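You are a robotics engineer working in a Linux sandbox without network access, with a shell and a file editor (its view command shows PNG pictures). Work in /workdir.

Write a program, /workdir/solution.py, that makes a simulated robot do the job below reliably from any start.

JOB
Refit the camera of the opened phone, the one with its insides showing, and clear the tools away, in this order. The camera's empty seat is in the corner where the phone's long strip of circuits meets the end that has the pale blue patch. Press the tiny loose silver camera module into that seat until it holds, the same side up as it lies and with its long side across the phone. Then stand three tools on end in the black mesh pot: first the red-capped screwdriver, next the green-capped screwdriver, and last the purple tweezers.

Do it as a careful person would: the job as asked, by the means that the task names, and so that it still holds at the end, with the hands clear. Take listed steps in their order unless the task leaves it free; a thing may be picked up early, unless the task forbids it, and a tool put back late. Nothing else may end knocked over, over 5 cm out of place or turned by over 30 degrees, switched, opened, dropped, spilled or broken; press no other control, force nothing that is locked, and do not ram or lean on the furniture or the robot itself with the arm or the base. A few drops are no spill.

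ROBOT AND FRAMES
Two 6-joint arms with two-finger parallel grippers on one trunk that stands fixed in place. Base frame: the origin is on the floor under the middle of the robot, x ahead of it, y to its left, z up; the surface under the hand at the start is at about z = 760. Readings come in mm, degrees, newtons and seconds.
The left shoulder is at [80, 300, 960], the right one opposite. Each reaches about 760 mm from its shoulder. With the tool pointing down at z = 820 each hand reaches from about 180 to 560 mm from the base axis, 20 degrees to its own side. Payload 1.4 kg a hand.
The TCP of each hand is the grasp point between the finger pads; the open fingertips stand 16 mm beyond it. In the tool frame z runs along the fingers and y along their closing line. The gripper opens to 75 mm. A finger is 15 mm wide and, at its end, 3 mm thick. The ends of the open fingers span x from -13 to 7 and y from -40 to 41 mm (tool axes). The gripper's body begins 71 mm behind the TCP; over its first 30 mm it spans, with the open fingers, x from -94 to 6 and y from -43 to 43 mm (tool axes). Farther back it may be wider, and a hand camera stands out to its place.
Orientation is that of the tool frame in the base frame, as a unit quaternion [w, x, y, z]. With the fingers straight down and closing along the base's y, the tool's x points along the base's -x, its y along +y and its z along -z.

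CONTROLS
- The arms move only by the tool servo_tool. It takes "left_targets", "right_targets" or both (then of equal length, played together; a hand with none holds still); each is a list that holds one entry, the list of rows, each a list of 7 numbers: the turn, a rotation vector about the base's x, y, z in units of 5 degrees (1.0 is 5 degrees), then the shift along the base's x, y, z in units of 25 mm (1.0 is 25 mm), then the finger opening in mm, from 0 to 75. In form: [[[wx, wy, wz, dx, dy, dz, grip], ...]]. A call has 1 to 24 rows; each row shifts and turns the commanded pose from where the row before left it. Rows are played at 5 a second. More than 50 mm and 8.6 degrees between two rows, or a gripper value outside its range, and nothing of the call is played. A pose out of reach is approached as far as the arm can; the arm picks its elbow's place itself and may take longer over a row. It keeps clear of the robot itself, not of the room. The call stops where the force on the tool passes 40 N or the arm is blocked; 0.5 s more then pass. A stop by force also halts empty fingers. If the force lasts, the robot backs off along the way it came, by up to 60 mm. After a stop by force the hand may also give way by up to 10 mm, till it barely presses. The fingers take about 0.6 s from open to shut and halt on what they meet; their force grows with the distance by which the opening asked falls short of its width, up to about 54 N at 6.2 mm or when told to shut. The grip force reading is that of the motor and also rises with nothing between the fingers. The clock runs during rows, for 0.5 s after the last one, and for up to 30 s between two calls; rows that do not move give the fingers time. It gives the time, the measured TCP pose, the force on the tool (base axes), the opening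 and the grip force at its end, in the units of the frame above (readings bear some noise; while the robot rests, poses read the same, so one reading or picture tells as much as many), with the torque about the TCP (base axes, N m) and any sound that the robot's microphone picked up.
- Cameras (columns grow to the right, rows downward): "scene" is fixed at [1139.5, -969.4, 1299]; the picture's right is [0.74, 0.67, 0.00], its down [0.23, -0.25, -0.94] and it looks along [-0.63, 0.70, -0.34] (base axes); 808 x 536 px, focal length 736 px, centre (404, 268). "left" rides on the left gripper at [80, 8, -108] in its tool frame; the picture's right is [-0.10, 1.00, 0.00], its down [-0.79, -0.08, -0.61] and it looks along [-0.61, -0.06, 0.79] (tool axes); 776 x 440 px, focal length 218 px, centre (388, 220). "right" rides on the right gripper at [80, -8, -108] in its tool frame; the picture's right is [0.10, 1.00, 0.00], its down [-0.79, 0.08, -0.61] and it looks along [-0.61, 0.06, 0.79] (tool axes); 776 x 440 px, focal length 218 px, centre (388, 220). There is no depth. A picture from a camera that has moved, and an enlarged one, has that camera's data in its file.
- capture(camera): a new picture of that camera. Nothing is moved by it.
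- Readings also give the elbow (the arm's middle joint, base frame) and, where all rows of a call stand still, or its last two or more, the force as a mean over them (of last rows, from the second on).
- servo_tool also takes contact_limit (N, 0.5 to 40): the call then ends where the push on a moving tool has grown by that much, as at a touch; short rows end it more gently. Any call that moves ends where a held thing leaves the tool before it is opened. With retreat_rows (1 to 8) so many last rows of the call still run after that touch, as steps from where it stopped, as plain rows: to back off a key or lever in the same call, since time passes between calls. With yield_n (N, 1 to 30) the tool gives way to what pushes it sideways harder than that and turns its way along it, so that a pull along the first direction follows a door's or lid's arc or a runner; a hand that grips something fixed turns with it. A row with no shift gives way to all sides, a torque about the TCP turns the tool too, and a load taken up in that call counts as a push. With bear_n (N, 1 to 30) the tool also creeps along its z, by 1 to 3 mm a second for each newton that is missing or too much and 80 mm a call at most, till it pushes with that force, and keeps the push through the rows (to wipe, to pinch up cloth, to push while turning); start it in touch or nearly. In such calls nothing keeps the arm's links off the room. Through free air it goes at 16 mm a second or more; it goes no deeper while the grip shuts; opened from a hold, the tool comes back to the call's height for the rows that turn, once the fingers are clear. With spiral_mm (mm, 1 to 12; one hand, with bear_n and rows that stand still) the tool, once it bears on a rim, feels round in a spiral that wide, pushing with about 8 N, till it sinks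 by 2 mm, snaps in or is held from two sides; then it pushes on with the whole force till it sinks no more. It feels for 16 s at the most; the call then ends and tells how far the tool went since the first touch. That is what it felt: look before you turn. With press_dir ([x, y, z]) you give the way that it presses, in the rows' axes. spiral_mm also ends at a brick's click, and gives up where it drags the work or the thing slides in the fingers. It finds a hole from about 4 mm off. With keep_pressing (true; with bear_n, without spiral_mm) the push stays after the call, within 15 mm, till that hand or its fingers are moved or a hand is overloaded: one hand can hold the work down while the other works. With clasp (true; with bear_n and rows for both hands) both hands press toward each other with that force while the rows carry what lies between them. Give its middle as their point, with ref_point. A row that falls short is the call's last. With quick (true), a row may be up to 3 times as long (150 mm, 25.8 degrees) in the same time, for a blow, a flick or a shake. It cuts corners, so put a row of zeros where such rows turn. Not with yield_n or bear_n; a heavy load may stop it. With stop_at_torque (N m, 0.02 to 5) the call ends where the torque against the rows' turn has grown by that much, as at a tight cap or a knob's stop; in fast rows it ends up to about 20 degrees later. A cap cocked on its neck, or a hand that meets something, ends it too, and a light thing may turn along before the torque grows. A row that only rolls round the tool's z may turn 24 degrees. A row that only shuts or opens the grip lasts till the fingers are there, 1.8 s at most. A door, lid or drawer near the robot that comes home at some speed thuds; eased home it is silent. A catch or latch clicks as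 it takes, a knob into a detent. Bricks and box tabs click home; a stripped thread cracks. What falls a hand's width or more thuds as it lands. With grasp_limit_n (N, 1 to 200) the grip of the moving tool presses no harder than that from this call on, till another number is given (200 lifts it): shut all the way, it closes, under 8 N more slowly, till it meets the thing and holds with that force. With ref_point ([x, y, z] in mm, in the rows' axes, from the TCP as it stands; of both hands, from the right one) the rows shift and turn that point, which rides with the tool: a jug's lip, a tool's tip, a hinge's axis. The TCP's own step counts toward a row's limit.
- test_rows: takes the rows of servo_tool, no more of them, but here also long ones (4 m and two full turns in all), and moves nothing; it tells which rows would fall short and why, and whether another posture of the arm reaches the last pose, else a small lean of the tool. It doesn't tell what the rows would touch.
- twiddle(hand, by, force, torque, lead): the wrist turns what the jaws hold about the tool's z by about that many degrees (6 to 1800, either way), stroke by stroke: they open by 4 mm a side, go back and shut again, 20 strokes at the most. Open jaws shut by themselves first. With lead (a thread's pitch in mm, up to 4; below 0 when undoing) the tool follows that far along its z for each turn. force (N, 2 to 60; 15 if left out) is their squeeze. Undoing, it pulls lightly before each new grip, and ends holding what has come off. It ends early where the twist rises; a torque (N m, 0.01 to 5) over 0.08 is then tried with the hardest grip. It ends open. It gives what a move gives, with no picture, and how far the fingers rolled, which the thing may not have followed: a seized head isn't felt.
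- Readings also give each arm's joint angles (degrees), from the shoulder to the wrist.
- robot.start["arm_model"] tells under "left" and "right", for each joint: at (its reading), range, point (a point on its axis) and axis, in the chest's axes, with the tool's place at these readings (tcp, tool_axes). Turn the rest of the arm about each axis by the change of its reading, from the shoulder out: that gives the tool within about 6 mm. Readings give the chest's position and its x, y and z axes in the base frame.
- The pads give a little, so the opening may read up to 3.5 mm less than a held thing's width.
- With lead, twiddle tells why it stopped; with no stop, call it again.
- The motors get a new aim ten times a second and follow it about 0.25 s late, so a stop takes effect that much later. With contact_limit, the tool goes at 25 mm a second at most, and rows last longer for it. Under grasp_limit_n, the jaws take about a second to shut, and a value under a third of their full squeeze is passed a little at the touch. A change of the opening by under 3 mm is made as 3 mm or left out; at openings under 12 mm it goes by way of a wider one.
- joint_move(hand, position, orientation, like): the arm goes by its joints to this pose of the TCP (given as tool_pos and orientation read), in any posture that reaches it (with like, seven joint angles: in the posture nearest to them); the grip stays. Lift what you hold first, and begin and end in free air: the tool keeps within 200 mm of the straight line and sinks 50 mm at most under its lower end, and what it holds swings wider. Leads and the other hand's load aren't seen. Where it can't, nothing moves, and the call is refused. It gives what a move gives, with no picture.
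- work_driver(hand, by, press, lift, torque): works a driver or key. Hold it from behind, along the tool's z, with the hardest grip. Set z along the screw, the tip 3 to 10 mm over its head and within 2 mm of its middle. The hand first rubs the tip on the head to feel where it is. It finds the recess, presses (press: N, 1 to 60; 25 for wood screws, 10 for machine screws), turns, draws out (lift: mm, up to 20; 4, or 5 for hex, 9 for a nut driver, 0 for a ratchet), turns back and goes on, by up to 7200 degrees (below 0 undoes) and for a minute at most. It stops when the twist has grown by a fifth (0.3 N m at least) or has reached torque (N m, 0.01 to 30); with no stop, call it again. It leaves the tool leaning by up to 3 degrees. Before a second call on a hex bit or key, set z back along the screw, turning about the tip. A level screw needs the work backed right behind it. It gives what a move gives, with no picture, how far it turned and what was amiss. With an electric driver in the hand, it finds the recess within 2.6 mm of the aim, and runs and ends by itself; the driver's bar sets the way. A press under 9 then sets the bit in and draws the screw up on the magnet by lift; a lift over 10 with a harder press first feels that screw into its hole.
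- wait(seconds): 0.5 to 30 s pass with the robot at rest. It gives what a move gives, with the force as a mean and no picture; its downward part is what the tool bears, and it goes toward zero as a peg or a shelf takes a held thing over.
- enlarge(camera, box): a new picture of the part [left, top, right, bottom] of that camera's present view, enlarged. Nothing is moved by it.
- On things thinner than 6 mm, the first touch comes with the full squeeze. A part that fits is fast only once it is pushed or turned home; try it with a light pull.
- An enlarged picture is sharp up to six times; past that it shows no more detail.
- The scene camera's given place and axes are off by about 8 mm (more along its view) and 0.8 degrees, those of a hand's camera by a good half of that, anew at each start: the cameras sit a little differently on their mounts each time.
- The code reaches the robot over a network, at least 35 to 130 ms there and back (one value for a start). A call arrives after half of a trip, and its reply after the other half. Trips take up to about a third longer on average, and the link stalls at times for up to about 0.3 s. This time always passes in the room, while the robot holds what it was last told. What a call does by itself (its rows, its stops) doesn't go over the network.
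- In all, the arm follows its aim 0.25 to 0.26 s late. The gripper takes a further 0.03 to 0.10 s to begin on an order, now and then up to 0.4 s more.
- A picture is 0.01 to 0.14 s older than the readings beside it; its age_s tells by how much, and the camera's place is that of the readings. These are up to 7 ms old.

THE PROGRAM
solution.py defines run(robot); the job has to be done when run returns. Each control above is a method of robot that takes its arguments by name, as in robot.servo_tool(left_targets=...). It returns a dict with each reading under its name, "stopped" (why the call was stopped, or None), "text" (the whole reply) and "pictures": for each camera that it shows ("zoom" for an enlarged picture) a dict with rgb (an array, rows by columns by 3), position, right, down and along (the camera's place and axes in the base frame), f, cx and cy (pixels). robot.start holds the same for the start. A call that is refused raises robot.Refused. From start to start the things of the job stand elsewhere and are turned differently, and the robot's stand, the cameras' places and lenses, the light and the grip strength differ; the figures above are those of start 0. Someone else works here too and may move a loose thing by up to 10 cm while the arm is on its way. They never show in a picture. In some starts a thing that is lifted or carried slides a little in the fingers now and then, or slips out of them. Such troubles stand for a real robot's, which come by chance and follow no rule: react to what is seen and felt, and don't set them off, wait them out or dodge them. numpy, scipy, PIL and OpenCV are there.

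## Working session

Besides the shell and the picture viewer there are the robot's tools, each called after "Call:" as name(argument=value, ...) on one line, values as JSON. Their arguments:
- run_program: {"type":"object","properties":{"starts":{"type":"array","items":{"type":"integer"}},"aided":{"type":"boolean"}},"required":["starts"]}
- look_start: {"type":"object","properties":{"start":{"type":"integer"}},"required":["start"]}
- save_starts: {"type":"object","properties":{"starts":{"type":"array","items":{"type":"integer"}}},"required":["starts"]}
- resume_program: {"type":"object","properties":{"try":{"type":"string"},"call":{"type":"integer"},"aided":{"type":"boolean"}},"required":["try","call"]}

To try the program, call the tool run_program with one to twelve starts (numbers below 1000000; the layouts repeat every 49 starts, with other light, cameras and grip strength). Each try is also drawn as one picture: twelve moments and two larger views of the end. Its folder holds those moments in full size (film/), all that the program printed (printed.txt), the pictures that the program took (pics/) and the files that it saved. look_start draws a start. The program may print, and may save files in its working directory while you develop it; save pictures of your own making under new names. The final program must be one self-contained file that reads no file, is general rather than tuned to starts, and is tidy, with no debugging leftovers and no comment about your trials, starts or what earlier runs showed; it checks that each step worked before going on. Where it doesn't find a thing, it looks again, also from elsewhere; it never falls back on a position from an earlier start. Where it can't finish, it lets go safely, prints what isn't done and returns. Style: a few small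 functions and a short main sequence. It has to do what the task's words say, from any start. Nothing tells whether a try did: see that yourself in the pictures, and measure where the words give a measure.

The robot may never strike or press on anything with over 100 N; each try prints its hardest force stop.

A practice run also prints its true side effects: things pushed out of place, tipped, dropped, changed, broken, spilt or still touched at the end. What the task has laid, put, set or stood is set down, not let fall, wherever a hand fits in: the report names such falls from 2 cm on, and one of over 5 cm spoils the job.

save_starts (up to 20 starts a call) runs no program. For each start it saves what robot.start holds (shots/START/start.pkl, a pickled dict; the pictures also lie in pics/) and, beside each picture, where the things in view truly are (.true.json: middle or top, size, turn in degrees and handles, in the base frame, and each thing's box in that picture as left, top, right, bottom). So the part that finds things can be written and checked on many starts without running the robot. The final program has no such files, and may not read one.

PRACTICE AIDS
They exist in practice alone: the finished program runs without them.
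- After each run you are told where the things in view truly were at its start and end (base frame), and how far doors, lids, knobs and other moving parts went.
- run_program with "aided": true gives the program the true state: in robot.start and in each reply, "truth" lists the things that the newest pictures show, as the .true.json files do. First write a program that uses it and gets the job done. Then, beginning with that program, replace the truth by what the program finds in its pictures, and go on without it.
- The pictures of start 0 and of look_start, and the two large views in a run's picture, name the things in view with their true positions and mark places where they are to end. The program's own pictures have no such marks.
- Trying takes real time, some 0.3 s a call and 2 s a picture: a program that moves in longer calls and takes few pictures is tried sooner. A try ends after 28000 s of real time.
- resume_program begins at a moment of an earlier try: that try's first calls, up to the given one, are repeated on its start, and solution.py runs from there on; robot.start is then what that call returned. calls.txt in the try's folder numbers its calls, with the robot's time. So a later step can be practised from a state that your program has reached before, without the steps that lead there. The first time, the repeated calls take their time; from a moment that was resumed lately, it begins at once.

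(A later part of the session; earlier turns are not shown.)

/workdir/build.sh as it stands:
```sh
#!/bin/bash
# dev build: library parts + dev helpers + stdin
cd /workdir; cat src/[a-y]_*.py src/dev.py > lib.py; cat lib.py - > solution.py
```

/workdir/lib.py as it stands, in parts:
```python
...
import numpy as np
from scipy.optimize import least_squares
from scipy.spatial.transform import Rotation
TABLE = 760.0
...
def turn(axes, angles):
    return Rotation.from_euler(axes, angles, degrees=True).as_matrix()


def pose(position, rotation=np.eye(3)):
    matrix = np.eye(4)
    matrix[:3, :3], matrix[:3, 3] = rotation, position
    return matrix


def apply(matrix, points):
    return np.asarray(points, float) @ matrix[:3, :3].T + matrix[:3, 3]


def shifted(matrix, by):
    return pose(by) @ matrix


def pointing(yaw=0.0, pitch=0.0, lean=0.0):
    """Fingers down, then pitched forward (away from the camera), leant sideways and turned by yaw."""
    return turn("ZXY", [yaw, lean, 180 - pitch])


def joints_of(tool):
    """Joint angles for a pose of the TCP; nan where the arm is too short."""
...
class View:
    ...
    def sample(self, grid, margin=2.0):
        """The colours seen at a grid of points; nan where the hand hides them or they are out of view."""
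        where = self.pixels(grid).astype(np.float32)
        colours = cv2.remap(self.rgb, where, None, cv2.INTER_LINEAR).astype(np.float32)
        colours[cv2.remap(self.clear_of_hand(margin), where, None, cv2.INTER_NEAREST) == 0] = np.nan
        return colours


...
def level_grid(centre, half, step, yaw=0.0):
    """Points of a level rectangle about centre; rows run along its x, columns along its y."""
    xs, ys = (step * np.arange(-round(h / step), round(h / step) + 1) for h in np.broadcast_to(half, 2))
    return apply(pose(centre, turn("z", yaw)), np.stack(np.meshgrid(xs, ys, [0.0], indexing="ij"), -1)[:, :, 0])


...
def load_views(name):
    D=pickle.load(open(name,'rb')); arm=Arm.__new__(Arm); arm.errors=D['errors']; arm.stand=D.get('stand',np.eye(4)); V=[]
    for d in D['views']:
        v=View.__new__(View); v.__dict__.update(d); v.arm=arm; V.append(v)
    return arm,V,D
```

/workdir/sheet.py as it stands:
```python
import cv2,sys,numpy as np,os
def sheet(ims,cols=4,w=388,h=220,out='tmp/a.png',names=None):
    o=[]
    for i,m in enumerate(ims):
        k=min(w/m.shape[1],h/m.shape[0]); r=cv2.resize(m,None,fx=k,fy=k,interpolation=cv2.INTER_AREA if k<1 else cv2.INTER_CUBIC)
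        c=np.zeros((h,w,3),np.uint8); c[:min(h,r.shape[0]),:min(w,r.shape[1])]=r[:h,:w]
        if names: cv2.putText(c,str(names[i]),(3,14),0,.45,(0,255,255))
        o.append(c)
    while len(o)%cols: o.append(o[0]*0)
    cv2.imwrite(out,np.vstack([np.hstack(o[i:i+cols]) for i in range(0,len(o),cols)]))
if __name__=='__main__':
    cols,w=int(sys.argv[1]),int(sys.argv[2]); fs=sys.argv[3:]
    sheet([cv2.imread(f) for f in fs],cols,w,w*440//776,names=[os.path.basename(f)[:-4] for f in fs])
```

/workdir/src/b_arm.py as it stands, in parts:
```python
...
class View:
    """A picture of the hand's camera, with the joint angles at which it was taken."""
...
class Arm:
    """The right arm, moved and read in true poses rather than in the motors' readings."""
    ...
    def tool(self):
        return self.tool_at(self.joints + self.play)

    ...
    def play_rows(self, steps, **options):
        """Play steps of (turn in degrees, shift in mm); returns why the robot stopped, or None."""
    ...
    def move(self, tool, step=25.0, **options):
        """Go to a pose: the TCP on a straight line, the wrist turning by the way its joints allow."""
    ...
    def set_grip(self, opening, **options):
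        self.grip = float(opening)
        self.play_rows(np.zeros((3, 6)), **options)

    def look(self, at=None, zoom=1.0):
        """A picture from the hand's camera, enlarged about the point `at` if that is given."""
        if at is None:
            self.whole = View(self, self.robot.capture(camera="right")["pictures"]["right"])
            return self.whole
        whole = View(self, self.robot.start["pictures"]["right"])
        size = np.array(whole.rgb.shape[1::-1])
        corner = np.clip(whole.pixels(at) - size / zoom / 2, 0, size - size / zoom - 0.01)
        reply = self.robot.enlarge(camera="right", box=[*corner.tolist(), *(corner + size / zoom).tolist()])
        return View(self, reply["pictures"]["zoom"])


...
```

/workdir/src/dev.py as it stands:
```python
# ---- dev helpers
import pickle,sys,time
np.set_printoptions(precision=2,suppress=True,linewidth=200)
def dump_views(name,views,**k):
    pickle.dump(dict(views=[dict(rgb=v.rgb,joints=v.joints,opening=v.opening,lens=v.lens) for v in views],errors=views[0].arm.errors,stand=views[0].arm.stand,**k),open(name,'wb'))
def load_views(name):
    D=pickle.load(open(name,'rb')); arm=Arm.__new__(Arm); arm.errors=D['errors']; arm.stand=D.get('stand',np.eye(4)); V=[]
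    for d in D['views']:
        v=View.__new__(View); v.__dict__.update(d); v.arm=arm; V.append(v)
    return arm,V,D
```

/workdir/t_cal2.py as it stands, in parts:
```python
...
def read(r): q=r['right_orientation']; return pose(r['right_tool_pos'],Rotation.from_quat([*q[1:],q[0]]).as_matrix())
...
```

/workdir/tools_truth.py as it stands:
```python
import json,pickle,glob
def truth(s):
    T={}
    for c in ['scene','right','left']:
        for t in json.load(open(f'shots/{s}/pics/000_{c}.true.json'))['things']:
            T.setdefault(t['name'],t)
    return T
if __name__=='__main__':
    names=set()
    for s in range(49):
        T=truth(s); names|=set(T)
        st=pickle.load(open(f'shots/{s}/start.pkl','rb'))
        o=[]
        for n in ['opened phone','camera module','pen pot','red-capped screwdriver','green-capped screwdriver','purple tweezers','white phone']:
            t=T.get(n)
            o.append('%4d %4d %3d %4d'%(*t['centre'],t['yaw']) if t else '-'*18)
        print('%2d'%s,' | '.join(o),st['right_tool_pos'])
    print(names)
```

View /workdir/tmp/a.png

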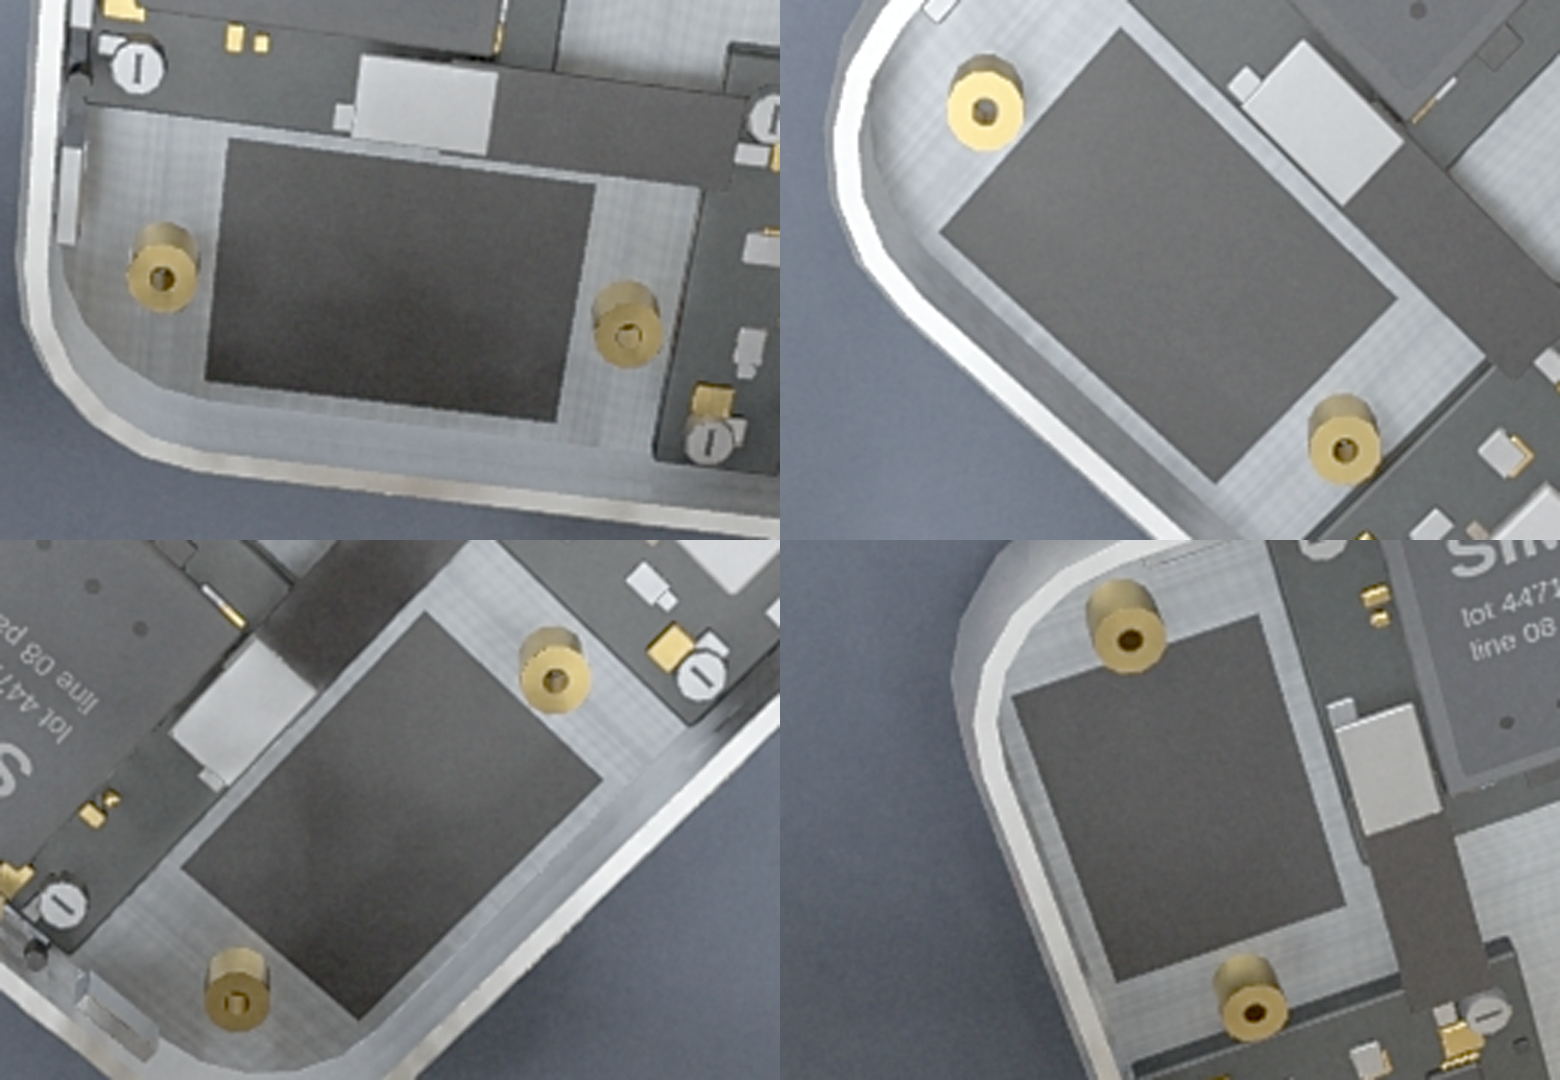

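```bash
cd /workdir; cat > src/d_find.py <<'E'
# ---------------------------------------------------------------- finding things

MAT, STEEL, BOARD, FLOOR = (75, 85, 105), (185, 187, 190), (52, 52, 50), (140, 146, 152)


class Thing:
    """A thing as seen from above: the height of its face, the box that is compared, and its painted patches.

    A patch is (x from, x to, y from, y to, corner radius, colour); a tool's working end points along its +x.
    """

    def __init__(self, name, height, half, patches, yaws=360, least=0.6):
        self.name, self.height, self.half, self.patches, self.yaws, self.least = name, height, half, patches, yaws, least

    def drawn(self, step):
        spots = level_grid([0, 0, 0], self.half, step)[..., :2]
        image = np.zeros(spots.shape[:2] + (3,)) + MAT
        for x0, x1, y0, y1, radius, colour in self.patches:
            beyond = np.abs(spots - [(x0 + x1) / 2, (y0 + y1) / 2]) - [(x1 - x0) / 2 - radius, (y1 - y0) / 2 - radius]
            distance = np.linalg.norm(np.maximum(beyond, 0), axis=2) + np.minimum(beyond.max(2), 0) - radius
            image += np.clip(0.5 - distance / (1.5 * step), 0, 1)[..., None] * (colour - image)
        return shades(image)


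def screwdriver(name, cap):
    return Thing(name, 7, (70, 13), [(37, 63, -1.2, 1.2, 0, (130, 130, 130)), (-54, 37, -4.7, 4.7, 0, STEEL), (-62, -53, -9.5, 9.5, 3, cap)])


PHONE = Thing("phone", 3, (82, 42), [
    (-77.5, 77.5, -37, 37, 9, STEEL), (-75.5, 75.5, -35, 35, 7, FLOOR), (-60.5, 48, 13.5, 34, 0, BOARD),
    (48.5, 74.5, -33, 34, 3, BOARD), (-75.5, -53.5, -32, 6, 1, BOARD), (-73.6, -61.3, 10.2, 27.8, 0, BOARD),
    (-25.5, -2, 15, 33, 0, STEEL), (2.5, 14.5, 26, 33, 0, FLOOR), (-38.5, -18.5, -14, 7, 4, (155, 170, 195)),
    (-71.5, -62.5, -13, -1, 0, STEEL), (-60.5, -57, -29, -10, 0, FLOOR), (53.5, 67.5, 13, 25, 0, (165, 140, 105)),
    (50.5, 58.5, -7, 4, 0, FLOOR), (67.5, 74.5, -4, 6, 0, FLOOR)])
SEAT_IN_PHONE = pose([-67.5, 19, 0], turn("z", 90))
SEAT = Thing("seat", 1, (10.4, 7.2), [(-20, 20, -20, 20, 0, FLOOR), (-8.8, 8.8, -6.15, 6.15, 0, BOARD)], 180)
MODULE = Thing("camera module", 3, (12, 9), [
    (-8, 8, -5, 5, 0.8, (140, 138, 135)), (-6.3, -1.2, -2.55, 2.55, 2.55, (30, 30, 32)), (1.2, 6.3, -2.55, 2.55, 2.55, (30, 30, 32))], 180)
POT = Thing("pot", 6, (50, 50), [(-40, 40, -40, 40, 40, (25, 24, 22)), (-36, 36, -36, 36, 36, (45, 44, 41))], 1)
RED = screwdriver("red-capped screwdriver", (165, 45, 55))
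GREEN = screwdriver("green-capped screwdriver", (100, 155, 65))
TWEEZERS = Thing("purple tweezers", 5, (70, 13), [
    (8, 40, -6, 6, 0, (35, 37, 45)), (40, 58, -3, 3, 0, (45, 48, 58)), (-63, -40, -4.5, 4.5, 4.5, (185, 105, 215)),
    (-50, 8, -7.2, 7.2, 5, (185, 105, 215))])


def shades(image):
    """Brightness and two hues, on a scale where the light's strength and colour only add a constant."""
    return (np.log(image + 12.0) @ np.array([[1 / 3, 1, 0.5], [1 / 3, -1, 0.5], [1 / 3, 0, -1]])).astype(np.float32)


def mosaic(views, grid):
    samples = np.ma.masked_invalid([view.sample(grid) for view in views])
    return np.ma.median(samples, axis=0).filled(np.nan)


def likeness(image, template):
    seen = np.isfinite(image[..., 0])
    if seen.mean() < 0.3:
        return 0.0
    a, b = image[seen] - image[seen].mean(0), template[seen] - template[seen].mean(0)
    return float((a * b).sum() / np.sqrt((a * a).sum() * (b * b).sum() + 1e-9))


def search(views, thing, centre, reach):
    """The pose within reach of centre, at any yaw, at which the views look most like the thing."""
    step = min(thing.half) / 13
    grid = level_grid([*centre[:2], TABLE + thing.height], reach + max(thing.half), step)
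    image, template = shades(mosaic(views, grid)), thing.drawn(step)
    image = np.where(np.isfinite(image), image, np.nanmedian(image, axis=(0, 1)))
    middle, best = (len(image) - 1) / 2, (-1.0, None)
    for yaw in np.arange(0, thing.yaws, 120 * step / max(thing.half)):
        turned = cv2.warpAffine(image, cv2.getRotationMatrix2D((middle, middle), -yaw, 1), image.shape[:2], borderMode=cv2.BORDER_REPLICATE)
        _, score, _, corner = cv2.minMaxLoc(cv2.matchTemplate(turned, template, cv2.TM_CCOEFF_NORMED))
        if score > best[0]:
            offset = step * (np.array(corner[::-1]) + (np.array(template.shape[:2]) - 1) / 2 - middle)
            best = score, pose(grid.mean((0, 1)), turn("z", yaw)) @ pose([*offset, 0])
    return best[1]


def refine(views, thing, guess):
    """The pose near guess that fits the views best, and how well it does (1 at most)."""
    step = min(thing.half) / 30
    template, flat = thing.drawn(step), level_grid([0, 0, 0], thing.half, step)

    def moved(x):
        return guess @ pose([x[0], x[1], 0], turn("z", np.degrees(x[2] / max(thing.half))))

    best = minimize(lambda x: -likeness(shades(mosaic(views, apply(moved(x), flat))), template), np.zeros(3), method="Nelder-Mead",
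                    options=dict(initial_simplex=2 * step * np.r_[np.zeros((1, 3)), np.eye(3)], xatol=step / 10, fatol=1e-3))
    return moved(best.x), -best.fun


def yaw_of(matrix):
    return np.degrees(np.arctan2(matrix[1, 0], matrix[0, 0]))

E
sed -i 's/from scipy.optimize import least_squares/from scipy.optimize import least_squares, minimize/' src/a_geometry.py
./build.sh <<E
def run(robot): pass
E
cat > t_find.py <<'E'
from lib import *
from tools_truth import truth
for s in [0,3,11,31,46,21]:
    arm,V,D=load_views(f'tmp/cal{s}.pkl'); T=truth(s)
    for th,n in [(PHONE,'opened phone'),(MODULE,'camera module'),(POT,'pen pot'),(RED,RED.name),(GREEN,GREEN.name),(TWEEZERS,TWEEZERS.name)]:
        t0=time.time(); p=search(V[:12],th,[480,-250],230); t1=time.time(); p,sc=refine(V[:12],th,p); t2=time.time()
        _,s1=refine(V[11:12],th,p)
        print(s,n[:8],p[:2,3]-T[n]['centre'][:2],'yaw %.1f/%d'%(yaw_of(p),T[n]['yaw']),'%.2f %.2f'%(sc,s1),'t %.1f %.1f'%(t1-t0,t2-t1))
E
python t_find.py
```

```text
0 opened p [0.02 1.58] yaw 144.0/144 0.76 0.72 t 0.5 1.3
0 camera m [-0.86  1.32] yaw 8.2/-82 0.84 0.78 t 2.8 1.0
0 pen pot [35.24 15.17] yaw 1.3/109 0.41 0.00 t 0.1 0.9
0 red-capp [6.93 1.83] yaw -172.6/87 0.74 0.73 t 9.1 2.7
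0 green-ca [7.39 1.69] yaw -174.1/87 0.60 0.51 t 9.2 2.4
0 purple t [1.21 2.51] yaw -172.3/-171 0.84 0.83 t 9.3 3.1
3 opened p [-13.98   8.06] yaw 21.6/21 0.73 0.67 t 0.4 1.5
3 camera m [-15.5    9.38] yaw 8.9/-82 0.77 0.75 t 2.8 1.0
3 pen pot [-2.09 15.96] yaw -1.1/70 0.44 0.41 t 0.1 1.1
3 red-capp [-5.49 10.03] yaw -172.4/87 0.75 0.78 t 9.3 2.2
3 green-ca [-10.97  52.88] yaw -172.4/87 0.60 0.78 t 8.2 2.3
3 purple t [-11.94  11.01] yaw 41.1/39 0.78 0.75 t 9.2 2.1
11 opened p [ 5.74 -1.6 ] yaw -0.2/0 0.72 0.70 t 0.4 1.5
11 camera m [ 5.54 -0.6 ] yaw 8.3/-82 0.87 0.87 t 2.7 1.3
11 pen pot [ 7.61 -1.6 ] yaw 2.1/-39 0.41 0.13 t 0.1 0.9
11 red-capp [11.54 -0.38] yaw -172.9/87 0.71 0.73 t 9.0 2.0
11 green-ca [ 65.3  357.37] yaw 5.4/87 0.57 0.57 t 9.1 2.8
11 purple t [ 5.26 -0.19] yaw 178.4/180 0.70 0.74 t 8.6 2.4
31 opened p [ 2.7  -1.25] yaw -17.4/-17 0.72 0.69 t 0.4 1.4
31 camera m [ 2.74 -1.39] yaw 8.0/-82 0.86 0.88 t 2.7 1.1
31 pen pot [ 4.79 -1.42] yaw 2.3/-98 0.46 0.46 t 0.1 1.3
31 red-capp [ 8.31 -0.86] yaw -172.6/87 0.77 0.74 t 9.1 3.0
31 green-ca [ 8.62 -0.93] yaw -174.2/87 0.58 0.67 t 8.7 2.1
31 purple t [ 2.29 -1.93] yaw 39.8/39 0.76 0.67 t 9.0 1.9
46 opened p [ 4.04 -3.03] yaw 96.4/97 0.69 0.00 t 0.4 1.4
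46 camera m [ 3.55 -3.89] yaw 8.5/-82 0.67 0.74 t 2.7 0.9
46 pen pot [-165.44  143.72] yaw -4.4/-126 0.38 0.32 t 0.1 1.2
46 red-capp [ 9.63 -2.96] yaw -172.7/87 0.80 0.79 t 8.9 2.1
46 green-ca [ 5.55 39.98] yaw -172.9/87 0.65 0.57 t 8.8 2.2
46 purple t [ 3.77 -4.18] yaw 39.6/39 0.81 0.77 t 8.3 1.7
21 opened p [ 3.55 -3.37] yaw -92.1/-93 0.72 0.72 t 0.4 1.2
21 camera m [ 3.66 -2.93] yaw 9.3/-82 0.76 0.75 t 2.5 0.8
21 pen pot [ 0.48 -3.34] yaw -4.0/-63 0.48 0.44 t 0.1 1.5
21 red-capp [11.49 -2.16] yaw -172.7/87 0.78 0.67 t 7.5 2.1
21 green-ca [ 6.69 40.72] yaw -172.8/87 0.62 0.49 t 7.8 2.1
21 purple t [ 5.6 -1.3] yaw 19.2/18 0.87 0.00 t 8.3 1.6
```

```bash
cd /workdir; cat > t_pot.py <<'E'
from lib import *
from tools_truth import truth
from sheet import sheet
ims=[]
for s in [0,3,31,21]:
    arm,V,D=load_views(f'tmp/cal{s}.pkl'); T=truth(s); c=np.array(T['pen pot']['centre'][:2])+{3:[-14,9],31:[3,-1],21:[3,-3],0:[0,2]}[s]
    for vs,z in [(V[:12],766),(V[:12],858),(V[11:12],766),(V[7:8],766),(V[7:8],858),(V[4:5],766),(V[5:6],766),(V[3:4],766)]:
        m=np.nan_to_num(mosaic(vs,level_grid([*c,z],80,.8)))[::-1,::-1,::-1]
        ims.append((255*(m/255)**.7).astype(np.uint8))
sheet(ims,8,195,195)
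E
python t_pot.py
```

```text
(no output)
```

View /workdir/tmp/a.png

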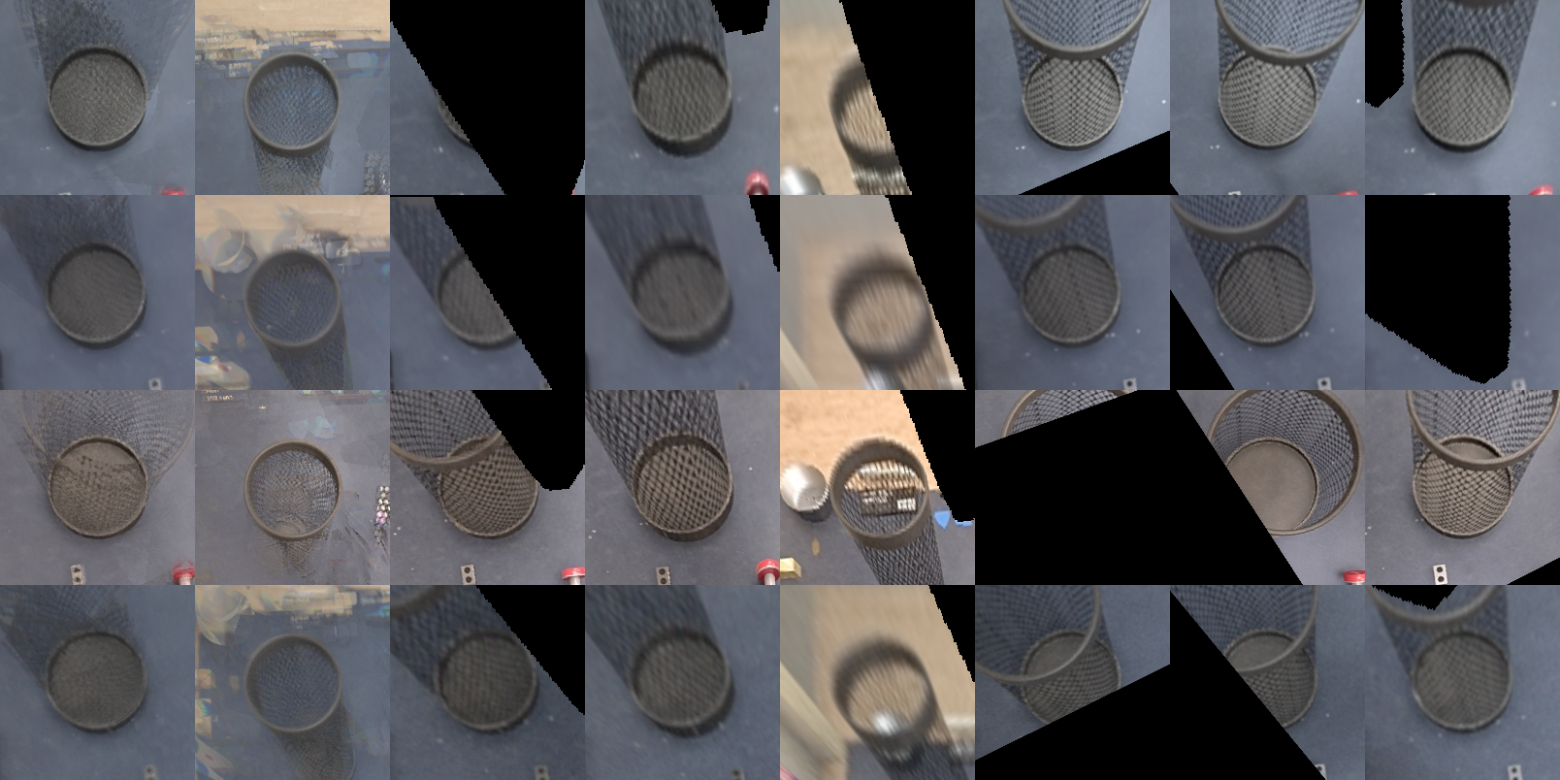

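```bash
cd /workdir; python - <<'E'
from tools_truth import truth
import numpy as np, collections
A=collections.defaultdict(list)
for s in range(49):
    T=truth(s); sh=np.array(T['red-capped screwdriver']['centre'])-[478,-267,766]
    for k,v in T.items():
        if 'size' in v: A[k].append([*(np.array(v['centre'])-sh)[:2],v['foot_top_z'][1],*v['size']])
for k,v in A.items():
    v=np.array(v); print('%-28s n=%2d x %4d..%4d y %4d..%4d top %d size %s'%(k,len(v),v[:,0].min(),v[:,0].max(),v[:,1].min(),v[:,1].max(),v[:,2].max(),v[0,3:]))
E
cat > t_mos.py <<'E'
from lib import *
ims=[]
for s in [11,21]:
    arm,V,D=load_views(f'tmp/cal{s}.pkl')
    g=level_grid([500,-200,763],[350,400],1.0)
    m=np.nan_to_num(mosaic(V[:12],g))[::-1,::-1].astype(np.uint8).copy()
    for y in range(-600,201,100): cv2.putText(m,str(y),(200-y-10,12),0,.4,(255,255,0))
    for x in range(200,851,100): cv2.putText(m,str(x),(0,850-x),0,.4,(255,255,0))
    ims.append(m)
cv2.imwrite('tmp/a.png',np.hstack(ims)[...,::-1])
E
python t_mos.py
```

```text
opened phone                 n=49 x  378.. 487 y -189..-100 top 767 size [155.  74.   7.]
red-capped screwdriver       n=49 x  478.. 478 y -267..-267 top 775 size [ 10.   9. 118.]
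pen pot                      n=49 x  605.. 649 y -244..-103 top 858 size [80. 80. 98.]
green-capped screwdriver     n=49 x  482.. 482 y -310..-310 top 775 size [ 10.   9. 118.]
purple tweezers              n=49 x  426.. 671 y -377..-237 top 771 size [127.  15.   8.]
steel pry card               n=49 x  463.. 463 y -310..-310 top 760 size [88. 18.  0.]
steel tweezers               n=49 x  543.. 543 y -325..-325 top 766 size [115.   8.   6.]
camera module                n=49 x  540.. 540 y -170..-170 top 763 size [10. 16.  3.]
tape roll                    n=48 x  616.. 616 y -370..-370 top 777 size [90. 88. 15.]
white phone                  n= 4 x  506.. 506 y   79..  79 top 769 size [ 70. 151.   7.]
used phone battery           n= 1 x  400.. 400 y -555..-555 top 763 size [88. 37.  3.]
screen heating plate         n=20 x  561.. 561 y -494..-494 top 782 size [160. 235.  22.]
cracked black phone          n= 7 x  505.. 505 y   -4..  -4 top 767 size [ 74. 153.   7.]
```

View /workdir/tmp/a.png

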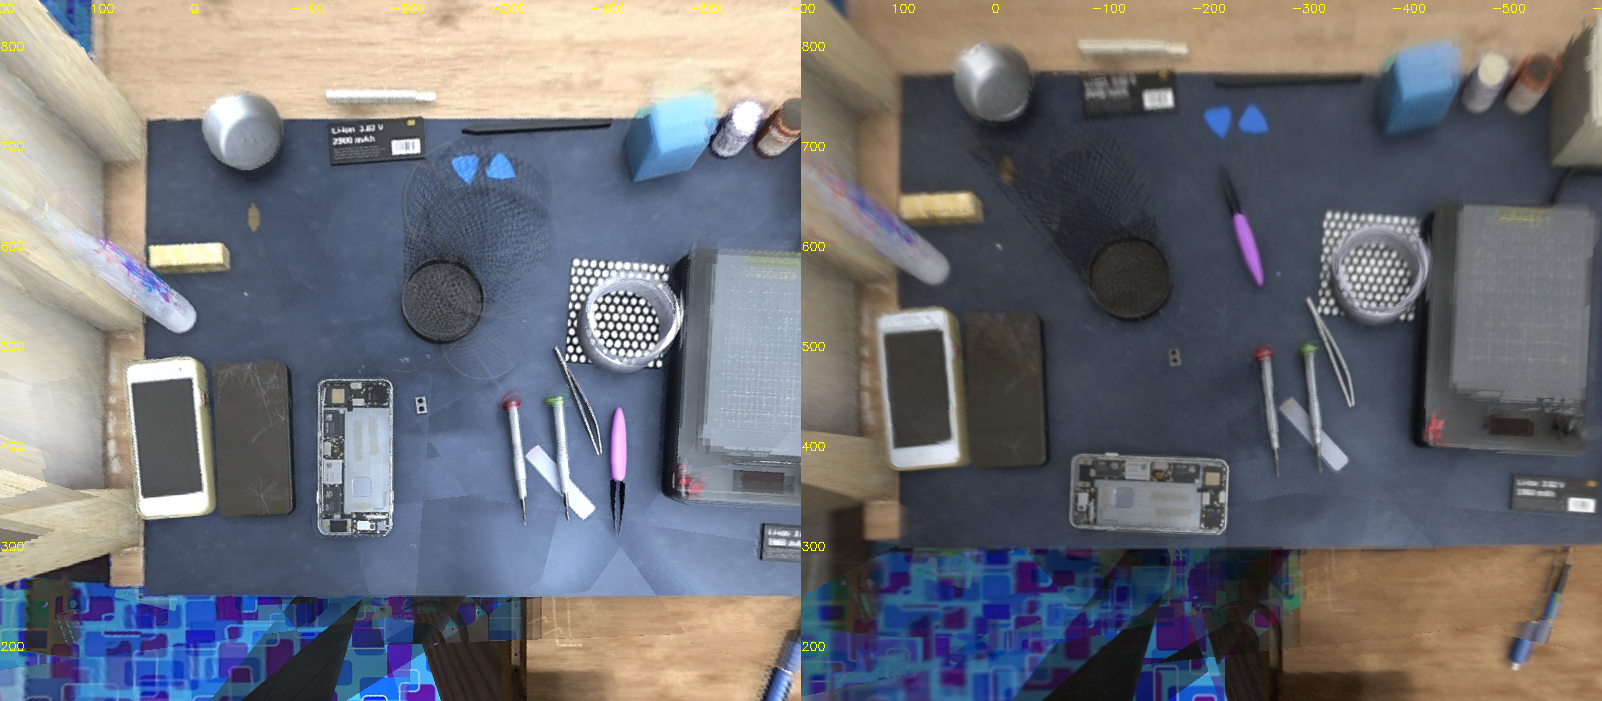

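```bash
cd /workdir; tail -8 runs/009_start21/calls.txt | cut -c1-150
python - <<'E'
import re
p='/workdir/src/d_find.py'; s=open(p).read()
s=s.replace('''    def __init__(self, name, height, half, patches, yaws=360, least=0.6):
        self.name, self.height, self.half, self.patches, self.yaws, self.least = name, height, half, patches, yaws, least
''','''    def __init__(self, name, height, half, patches, yaws=360, weights=(1, 1, 1), least=0.6):
        self.name, self.height, self.half, self.patches = name, height, half, patches
        self.yaws, self.weights, self.least = yaws, np.float32(weights), least
''')
s=s.replace("        return shades(image)\n","        return shades(image) * self.weights\n\n    def seen(self, views, grid):\n        return cv2.GaussianBlur(shades(mosaic(views, grid)), (3, 3), 0.7) * self.weights\n")
s=s.replace("(-62, -53, -9.5, 9.5, 3, cap)])","(-62, -53, -9.5, 9.5, 3, cap)], weights=(1, 3.5, 1))")
s=s.replace("(45, 44, 41))], 1)","(60, 59, 55))], 1, (0.4, 1, 2))").replace("(25, 24, 22)","(45, 44, 41)")
s=s.replace("image, template = shades(mosaic(views, grid)), thing.drawn(step)","image, template = thing.seen(views, grid), thing.drawn(step)")
s=s.replace("-likeness(shades(mosaic(views, apply(moved(x), flat))), template)","-likeness(thing.seen(views, apply(moved(x), flat)), template)")
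s=s.replace("step = min(thing.half) / 13","step = min(2.0, min(thing.half) / 9)")
s=s.replace("step = min(thing.half) / 30","step = max(thing.half) / 80")
open(p,'w').write(s)
E
./build.sh <<E
def run(robot): pass
E
python t_find.py
```

```text
25 48.7 s servo_tool
26 48.9 s capture
27 53.4 s servo_tool
28 53.5 s capture
29 55.1 s servo_tool
30 55.3 s enlarge
31 56.9 s servo_tool
32 57.0 s enlarge
0 opened p [0.13 1.45] yaw 144.0/144 0.78 0.74 t 2.0 1.6
0 camera m [-0.86  1.31] yaw 8.2/-82 0.82 0.76 t 1.0 2.3
0 pen pot [1.03 2.68] yaw 2.0/109 0.79 0.00 t 0.2 2.7
0 red-capp [7.47 2.08] yaw -172.3/87 0.81 0.78 t 3.1 1.3
0 green-ca [7.93 1.77] yaw -173.8/87 0.62 0.55 t 3.2 1.1
0 purple t [1.29 2.38] yaw -172.1/-171 0.85 0.85 t 3.2 1.2
3 opened p [-14.1    7.97] yaw 21.6/21 0.73 0.68 t 1.9 2.0
3 camera m [-15.49   9.36] yaw 9.1/-82 0.75 0.73 t 1.0 3.1
3 pen pot [-16.74   9.9 ] yaw 4.7/70 0.83 0.87 t 0.2 3.9
3 red-capp [-4.64 10.14] yaw -172.7/87 0.78 0.78 t 3.2 1.3
3 green-ca [-5.32 10.04] yaw -173.8/87 0.61 0.58 t 3.3 1.1
3 purple t [-11.92  10.95] yaw 41.0/39 0.79 0.76 t 3.4 1.1
11 opened p [ 5.93 -1.1 ] yaw 0.2/0 0.74 0.76 t 1.9 1.8
11 camera m [ 5.56 -0.6 ] yaw 8.2/-82 0.85 0.86 t 1.1 3.4
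11 pen pot [ 7.1  -1.55] yaw 0.3/-39 0.79 0.77 t 0.2 2.6
11 red-capp [11.46 -0.8 ] yaw -171.9/87 0.82 0.86 t 3.1 1.1
11 green-ca [11.3  -1.06] yaw -174.3/87 0.59 0.66 t 3.2 1.8
11 purple t [ 5.03 -0.21] yaw 178.4/180 0.72 0.75 t 3.2 1.4
31 opened p [ 2.72 -1.44] yaw -17.4/-17 0.75 0.74 t 2.0 1.6
31 camera m [ 2.76 -1.38] yaw 8.1/-82 0.85 0.87 t 1.1 2.7
31 pen pot [ 4.25 -1.07] yaw 0.4/-98 0.84 0.81 t 0.2 2.5
31 red-capp [ 7.81 -0.96] yaw -172.4/87 0.86 0.85 t 3.3 1.4
31 green-ca [ 8.06 -0.89] yaw -174.5/87 0.59 0.66 t 3.4 1.4
31 purple t [ 2.38 -1.93] yaw 39.9/39 0.78 0.70 t 3.4 1.2
46 opened p [ 4.21 -2.89] yaw 96.4/97 0.70 0.00 t 2.0 1.7
46 camera m [ 3.56 -3.9 ] yaw 8.3/-82 0.65 0.72 t 1.1 2.4
46 pen pot [ 20.62 -66.14] yaw 1.1/-126 0.74 0.86 t 0.2 2.5
46 red-capp [ 9.74 -3.02] yaw -172.5/87 0.87 0.89 t 3.3 1.6
46 green-ca [ 9.69 -3.18] yaw -174.6/87 0.63 0.73 t 3.2 1.2
46 purple t [ 3.85 -4.15] yaw 39.7/39 0.82 0.77 t 3.3 1.1
21 opened p [ 3.53 -3.27] yaw -92.5/-93 0.73 0.74 t 2.0 1.8
21 camera m [ 3.63 -2.92] yaw 8.9/-82 0.74 0.73 t 1.1 2.9
21 pen pot [ 4.69 -1.72] yaw 1.3/-63 0.85 0.83 t 0.2 3.7
21 red-capp [11.26 -2.22] yaw -172.3/87 0.85 0.80 t 3.4 1.4
21 green-ca [11.75 -2.08] yaw -174.5/87 0.63 0.55 t 3.3 1.0
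21 purple t [ 5.58 -1.39] yaw 19.1/18 0.88 0.00 t 3.3 1.3
```

```bash
cd /workdir; python - <<'E'
p='/workdir/src/b_arm.py'; s=open(p).read()
s=s.replace('''        whole = View(self, self.robot.start["pictures"]["right"])
''','''        whole = View(self, self.picture)
''').replace('''            self.whole = View(self, self.robot.capture(camera="right")["pictures"]["right"])
            return self.whole
''','''            self.picture = self.robot.capture(camera="right")["pictures"]["right"]
            return View(self, self.picture)
''')
open(p,'w').write(s)
E
cat >> src/dev.py <<'E'
def resumed(robot,name):
    a0,V,D=load_views(name); arm=Arm(robot); arm.errors,arm.stand=a0.errors,a0.stand; arm.grip=0.; arm.look()
    for v in V: v.arm=arm
    return arm,V
def fmt(T): 
    R=T[:3,:3]; return '%s yaw %.1f'%(T[:3,3],yaw_of(T))
E
./build.sh <<'E'
def run(robot):
    arm,V=resumed(robot,'/workdir/tmp/cal21.pkl'); V=V[:12]; log=[]
    def settle(goal,n=3):
        for i in range(n):
            arm.move(goal); e=arm.tool()[:3,3]-goal[:3,3]
            print('  err',e)
            if np.linalg.norm(e)<.6: break
    def bear(f,n=5,**k):
        arm.play_rows(np.zeros((n,6)),bear_n=f,**k); print('  bear',f,'tip',apply(arm.tool(),[1,0,16]),'w',arm.opening,arm.reply.get('right_mean force'),arm.reply['stopped'],[l for l in arm.reply['text'].split('\n') if 'right_' not in l and 'left_' not in l and 'chest' not in l])
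    def look(at,z=6):
        v=arm.look(at,z); log.append(v); return v
    M=refine(V,MODULE,search(V,MODULE,[480,-250],230))[0]; P=refine(V,PHONE,search(V,PHONE,[480,-250],230))[0]
    def tipat(p,yaw,h): return pose([p[0],p[1],TABLE+h],pointing(yaw))@pose([-1,0,-16])
    y=yaw_of(M)-90
    arm.move(tipat(M[:3,3],y,120)); arm.set_grip(27); settle(tipat(M[:3,3],y,20),2)
    M,sc=refine([look(M[:3,3])],MODULE,M); print('module',fmt(M),sc); y=yaw_of(M)-90
    settle(tipat(M[:3,3],y,6),2); bear(3)
    look(M[:3,3])
    arm.grip=0; bear(3,8,grasp_limit_n=20)
    M2,sc=refine([look(M[:3,3])],MODULE,M); print('module',fmt(M2),sc)
    held=np.linalg.inv(arm.tool())@M2; print('held',fmt(held))
    arm.move(shifted(arm.tool(),[0,0,22]))
    M3,sc=refine([look((arm.tool()@held)[:3,3])],MODULE,arm.tool()@held); held=np.linalg.inv(arm.tool())@M3; print('held',fmt(held),sc,arm.opening)
    S=P@SEAT_IN_PHONE; S[2,3]=761
    arm.move(pose([420,-170,800],arm.tool()[:3,:3]))
    def goal(S,h,back=0):
        g=[shifted(S@pose([0,0,0],turn('z',a)),[0,0,3+h])@np.linalg.inv(held) for a in (0,180)]
        return min(g,key=lambda t:abs(joints_of(t)[5]))@pose([-back,0,0])
    settle(goal(S,16,4),2)
    S,sc=refine([look(S[:3,3])],SEAT,S); print('seat',fmt(S),sc)
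    settle(goal(S,8),4)
    S2,sc=refine([look(S[:3,3])],SEAT,S); print('seat',fmt(S2),sc)
    bear(3); print('in seat frame',fmt(np.linalg.inv(S)@arm.tool()@held)); look(S[:3,3])
    bear(8); print('in seat frame',fmt(np.linalg.inv(S)@arm.tool()@held)); look(S[:3,3])
    arm.set_grip(21); look(S[:3,3])
    arm.move(shifted(arm.tool(),[0,0,25]))
    v=look(S[:3,3]); M4,sc=refine([v],MODULE,shifted(S,[0,0,3])); print('lies',fmt(np.linalg.inv(S)@M4),sc)
    arm.set_grip(0); settle(tipat(M4[:3,3],yaw_of(goal(S,0)@pose([0,0,0],turn('y',180))),12),3)
    for f in (3,10,20,30): bear(f,8)
    look(S[:3,3]); arm.move(shifted(arm.tool(),[0,0,25]))
    v=look(S[:3,3]); M4,sc=refine([v],MODULE,shifted(S,[0,0,3])); print('lies',fmt(np.linalg.inv(S)@M4),sc)
    dump_views('log.pkl',log)
E
```

```text
(no output)
```

Call:
resume_program(try="009_start21", call=28)

```text
start 21: the program ran to its end; ended at 115 s after 42 calls; force stops 0; side effects: open phone is still touched; picture: runs/010_start21/film.png
truly, at the start (base frame, mm): opened phone middle [352.0, -146.0, 763.0], turned -93.0 degrees; red-capped screwdriver middle [428.0, -267.0, 766.0], turned 87.0 degrees; pen pot middle [566.0, -127.0, 809.0], turned -63.0 degrees; green-capped screwdriver middle [432.0, -310.0, 766.0], turned 87.0 degrees; purple tweezers middle [621.0, -237.0, 764.0], turned 18.0 degrees; steel pry card middle [413.0, -310.0, 760.0], turned -138.0 degrees; green swivel cap middle [493.0, -302.0, 770.0], turned to -2.9 degrees (shut 0.0, open 360.0); red swivel cap middle [489.0, -259.0, 770.0], turned to -2.9 degrees (shut 0.0, open 360.0); heating plate switch middle [413.0, -418.0, 780.0], turned to -11.0 degrees (shut -11.0, open 11.0); steel tweezers leg middle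 [498.0, -329.0, 763.0], turned to -0.0 degrees (shut 0.0, open 1.0); steel tweezers middle [493.0, -325.0, 763.0], turned -154.0 degrees; camera module middle [490.0, -170.0, 761.0], turned -82.0 degrees; tape roll middle [566.0, -370.0, 770.0], turned -160.0 degrees; bubble wrap middle [582.0, -366.0, 761.0], its own corners [[533.0, -314.0, 761.0], [527.0, -410.0, 761.0], [630.0, -418.0, 761.0], [637.0, -322.0, 761.0]], 100% lying open; screen heating plate middle [511.0, -494.0, 771.0], turned -93.0 degrees; white phone middle [456.0, 79.0, 765.0], turned -85.0 degrees
truly, at the end (base frame, mm): opened phone middle [352.0, -146.0, 763.0], turned -93.0 degrees; red-capped screwdriver middle [428.0, -267.0, 766.0], turned 87.0 degrees; pen pot middle [612.0, -48.0, 809.0], turned -64.0 degrees; green-capped screwdriver middle [432.0, -310.0, 766.0], turned 87.0 degrees; purple tweezers middle [621.0, -237.0, 764.0], turned 18.0 degrees; camera module middle [374.0, -78.0, 764.0], turned 88.0 degrees; opened phone side key middle [392.0, -108.0, 764.0], slid to -0.0 (shut 0.0, open 1.0); cracked black phone middle [455.0, -4.0, 764.0], turned -88.0 degrees; cracked black phone side key middle [492.0, -39.0, 764.0], slid to -0.0 (shut 0.0, open 1.0); white phone side key middle [495.0, 46.0, 765.0], slid to -0.0 (shut 0.0, open 1.0); white phone middle [456.0, 79.0, 765.0], turned -85.0 degrees; yellowed phone case middle [456.0, 79.0, 765.0], turned -85.0 degrees; red swivel cap middle [489.0, -259.0, 770.0], turned to -2.9 degrees (shut 0.0, open 360.0); steel pry card middle [413.0, -310.0, 760.0], turned -138.0 degrees; alcohol bottle middle [580.0, 73.0, 808.0], turned 14.0 degrees; green swivel cap middle [493.0, -302.0, 770.0], turned to -2.9 degrees (shut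 0.0, open 360.0)
truly, parts that move: green swivel cap turns from 0 (shut) to 360 (open) degrees: -2.9 at the start, -2.9 to -2.9 on the way, -2.9 at the end; red swivel cap turns from 0 (shut) to 360 (open) degrees: -2.9 at the start, -2.9 to -2.9 on the way, -2.9 at the end; heating plate switch turns from -11 (shut) to 11 (open) degrees: -11 at the start, -11 to -11 on the way, -11 at the end; steel tweezers leg turns from 0 (shut) to 1 (open) degrees: -0 at the start, -0 to -0 on the way, -0 at the end; heating plate dial turns from 0 (shut) to 240 (open) degrees: 0 at the start, 0 to 0 on the way, 0 at the end; purple tweezers leg turns from 0 (shut) to 1 (open) degrees: -0 at the start, -0 to -0 on the way, -0 at the end; white phone side key slides from 0 (shut) to 1 (open) mm: -0 at the start, -0 to -0 on the way, -0 at the end; opened phone side key slides from 0 (shut) to 1 (open) mm: -0 at the start, -0 to -0 on the way, -0 at the end
  err [2.7  0.06 3.48]
  err [-0.14 -0.47 -1.53]
module [ 496.05 -173.    763.  ] yaw 7.7 0.8241484761238098
  err [-0.2   0.39  0.93]
  err [-2.04  0.33 -1.59]
  bear 3 tip [ 494.12 -172.6   764.01] w 26.9 [-4.19, -0.35, 4.26] None ['clock: 73.6', "right joints allow a turn about the tool's z of: [20.0, -220.0]"]
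  bear 3 tip [ 497.73 -170.9   763.5 ] w 15.6 [1.11, 0.15, 5.87] None ['clock: 77.1', "right joints allow a turn about the tool's z of: [20.0, -220.0]"]
module [ 497.61 -171.16  763.  ] yaw 7.0 0.8289684057235718
held [ 0.75 -0.16 16.5 ] yaw 90.7
held [ 0.75 -0.18 16.5 ] yaw 90.4 0.830717146396637 15.6
  err [ 0.3  -1.86  0.11]
  err [ 1.36 -0.94  0.36]
seat [380.   -79.81 761.  ] yaw -0.7 0.8149746060371399
  err [0.61 0.4  4.85]
  err [ 0.03 -0.19  2.24]
  err [-0.27 -0.52  0.11]
seat [379.39 -80.17 761.  ] yaw 1.5 0.22964994609355927
  bear 3 tip [380.92 -79.45 771.05] w 15.6 [-2.3, -1.48, 3.7] None ['clock: 95.0', "right joints allow a turn about the tool's z of: [170.0, -70.0]"]
in seat frame [1.08 0.62 9.55] yaw -180.0
  bear 8 tip [381.18 -79.64 770.55] w 15.6 [-1.71, -0.71, 7.94] None ['clock: 96.8', "right joints allow a turn about the tool's z of: [170.0, -70.0]"]
in seat frame [1.35 0.43 9.05] yaw -180.0
lies [-0.34 -1.12  3.  ] yaw -0.4 0.5042421817779541
  err [ 0.39  0.26 -0.6 ]
  err [ 0.27  0.1  -0.55]
  err [ 0.23  0.06 -0.65]
  bear 3 tip [380.24 -80.67 770.82] w 0.0 [3.25, 2.96, 4.31] None ['clock: 107.0', "right joints allow a turn about the tool's z of: [170.0, -70.0]"]
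  bear 10 tip [380.14 -80.76 769.85] w 0.0 [2.29, 2.51, 10.04] None ['clock: 109.2', "right joints allow a turn about the tool's z of: [170.0, -70.0]"]
  bear 20 tip [380.55 -81.7  769.14] w 0.0 [-0.54, 0.85, 17.56] None ['clock: 111.5', "right joints allow a turn about the tool's z of: [170.0, -70.0]"]
  bear 30 tip [380.4  -81.5  768.07] w 0.0 [-4.34, -1.41, 26.55] None ['clock: 113.7', "right joints allow a turn about the tool's z of: [170.0, -70.0]"]
lies [-3.4  -1.74  3.  ] yaw -1.0 0.24166612327098846
```

```bash
cd /workdir; python sheet.py 3 520 runs/010_start21/pics/*zoom.png; ls runs/010_start21/film
```

```text
00_0s.png
01_12s.png
02_19s.png
03_31s.png
04_38s.png
05_53s.png
06_65s.png
07_77s.png
08_87s.png
09_98s.png
10_104s.png
11_115s.png
```

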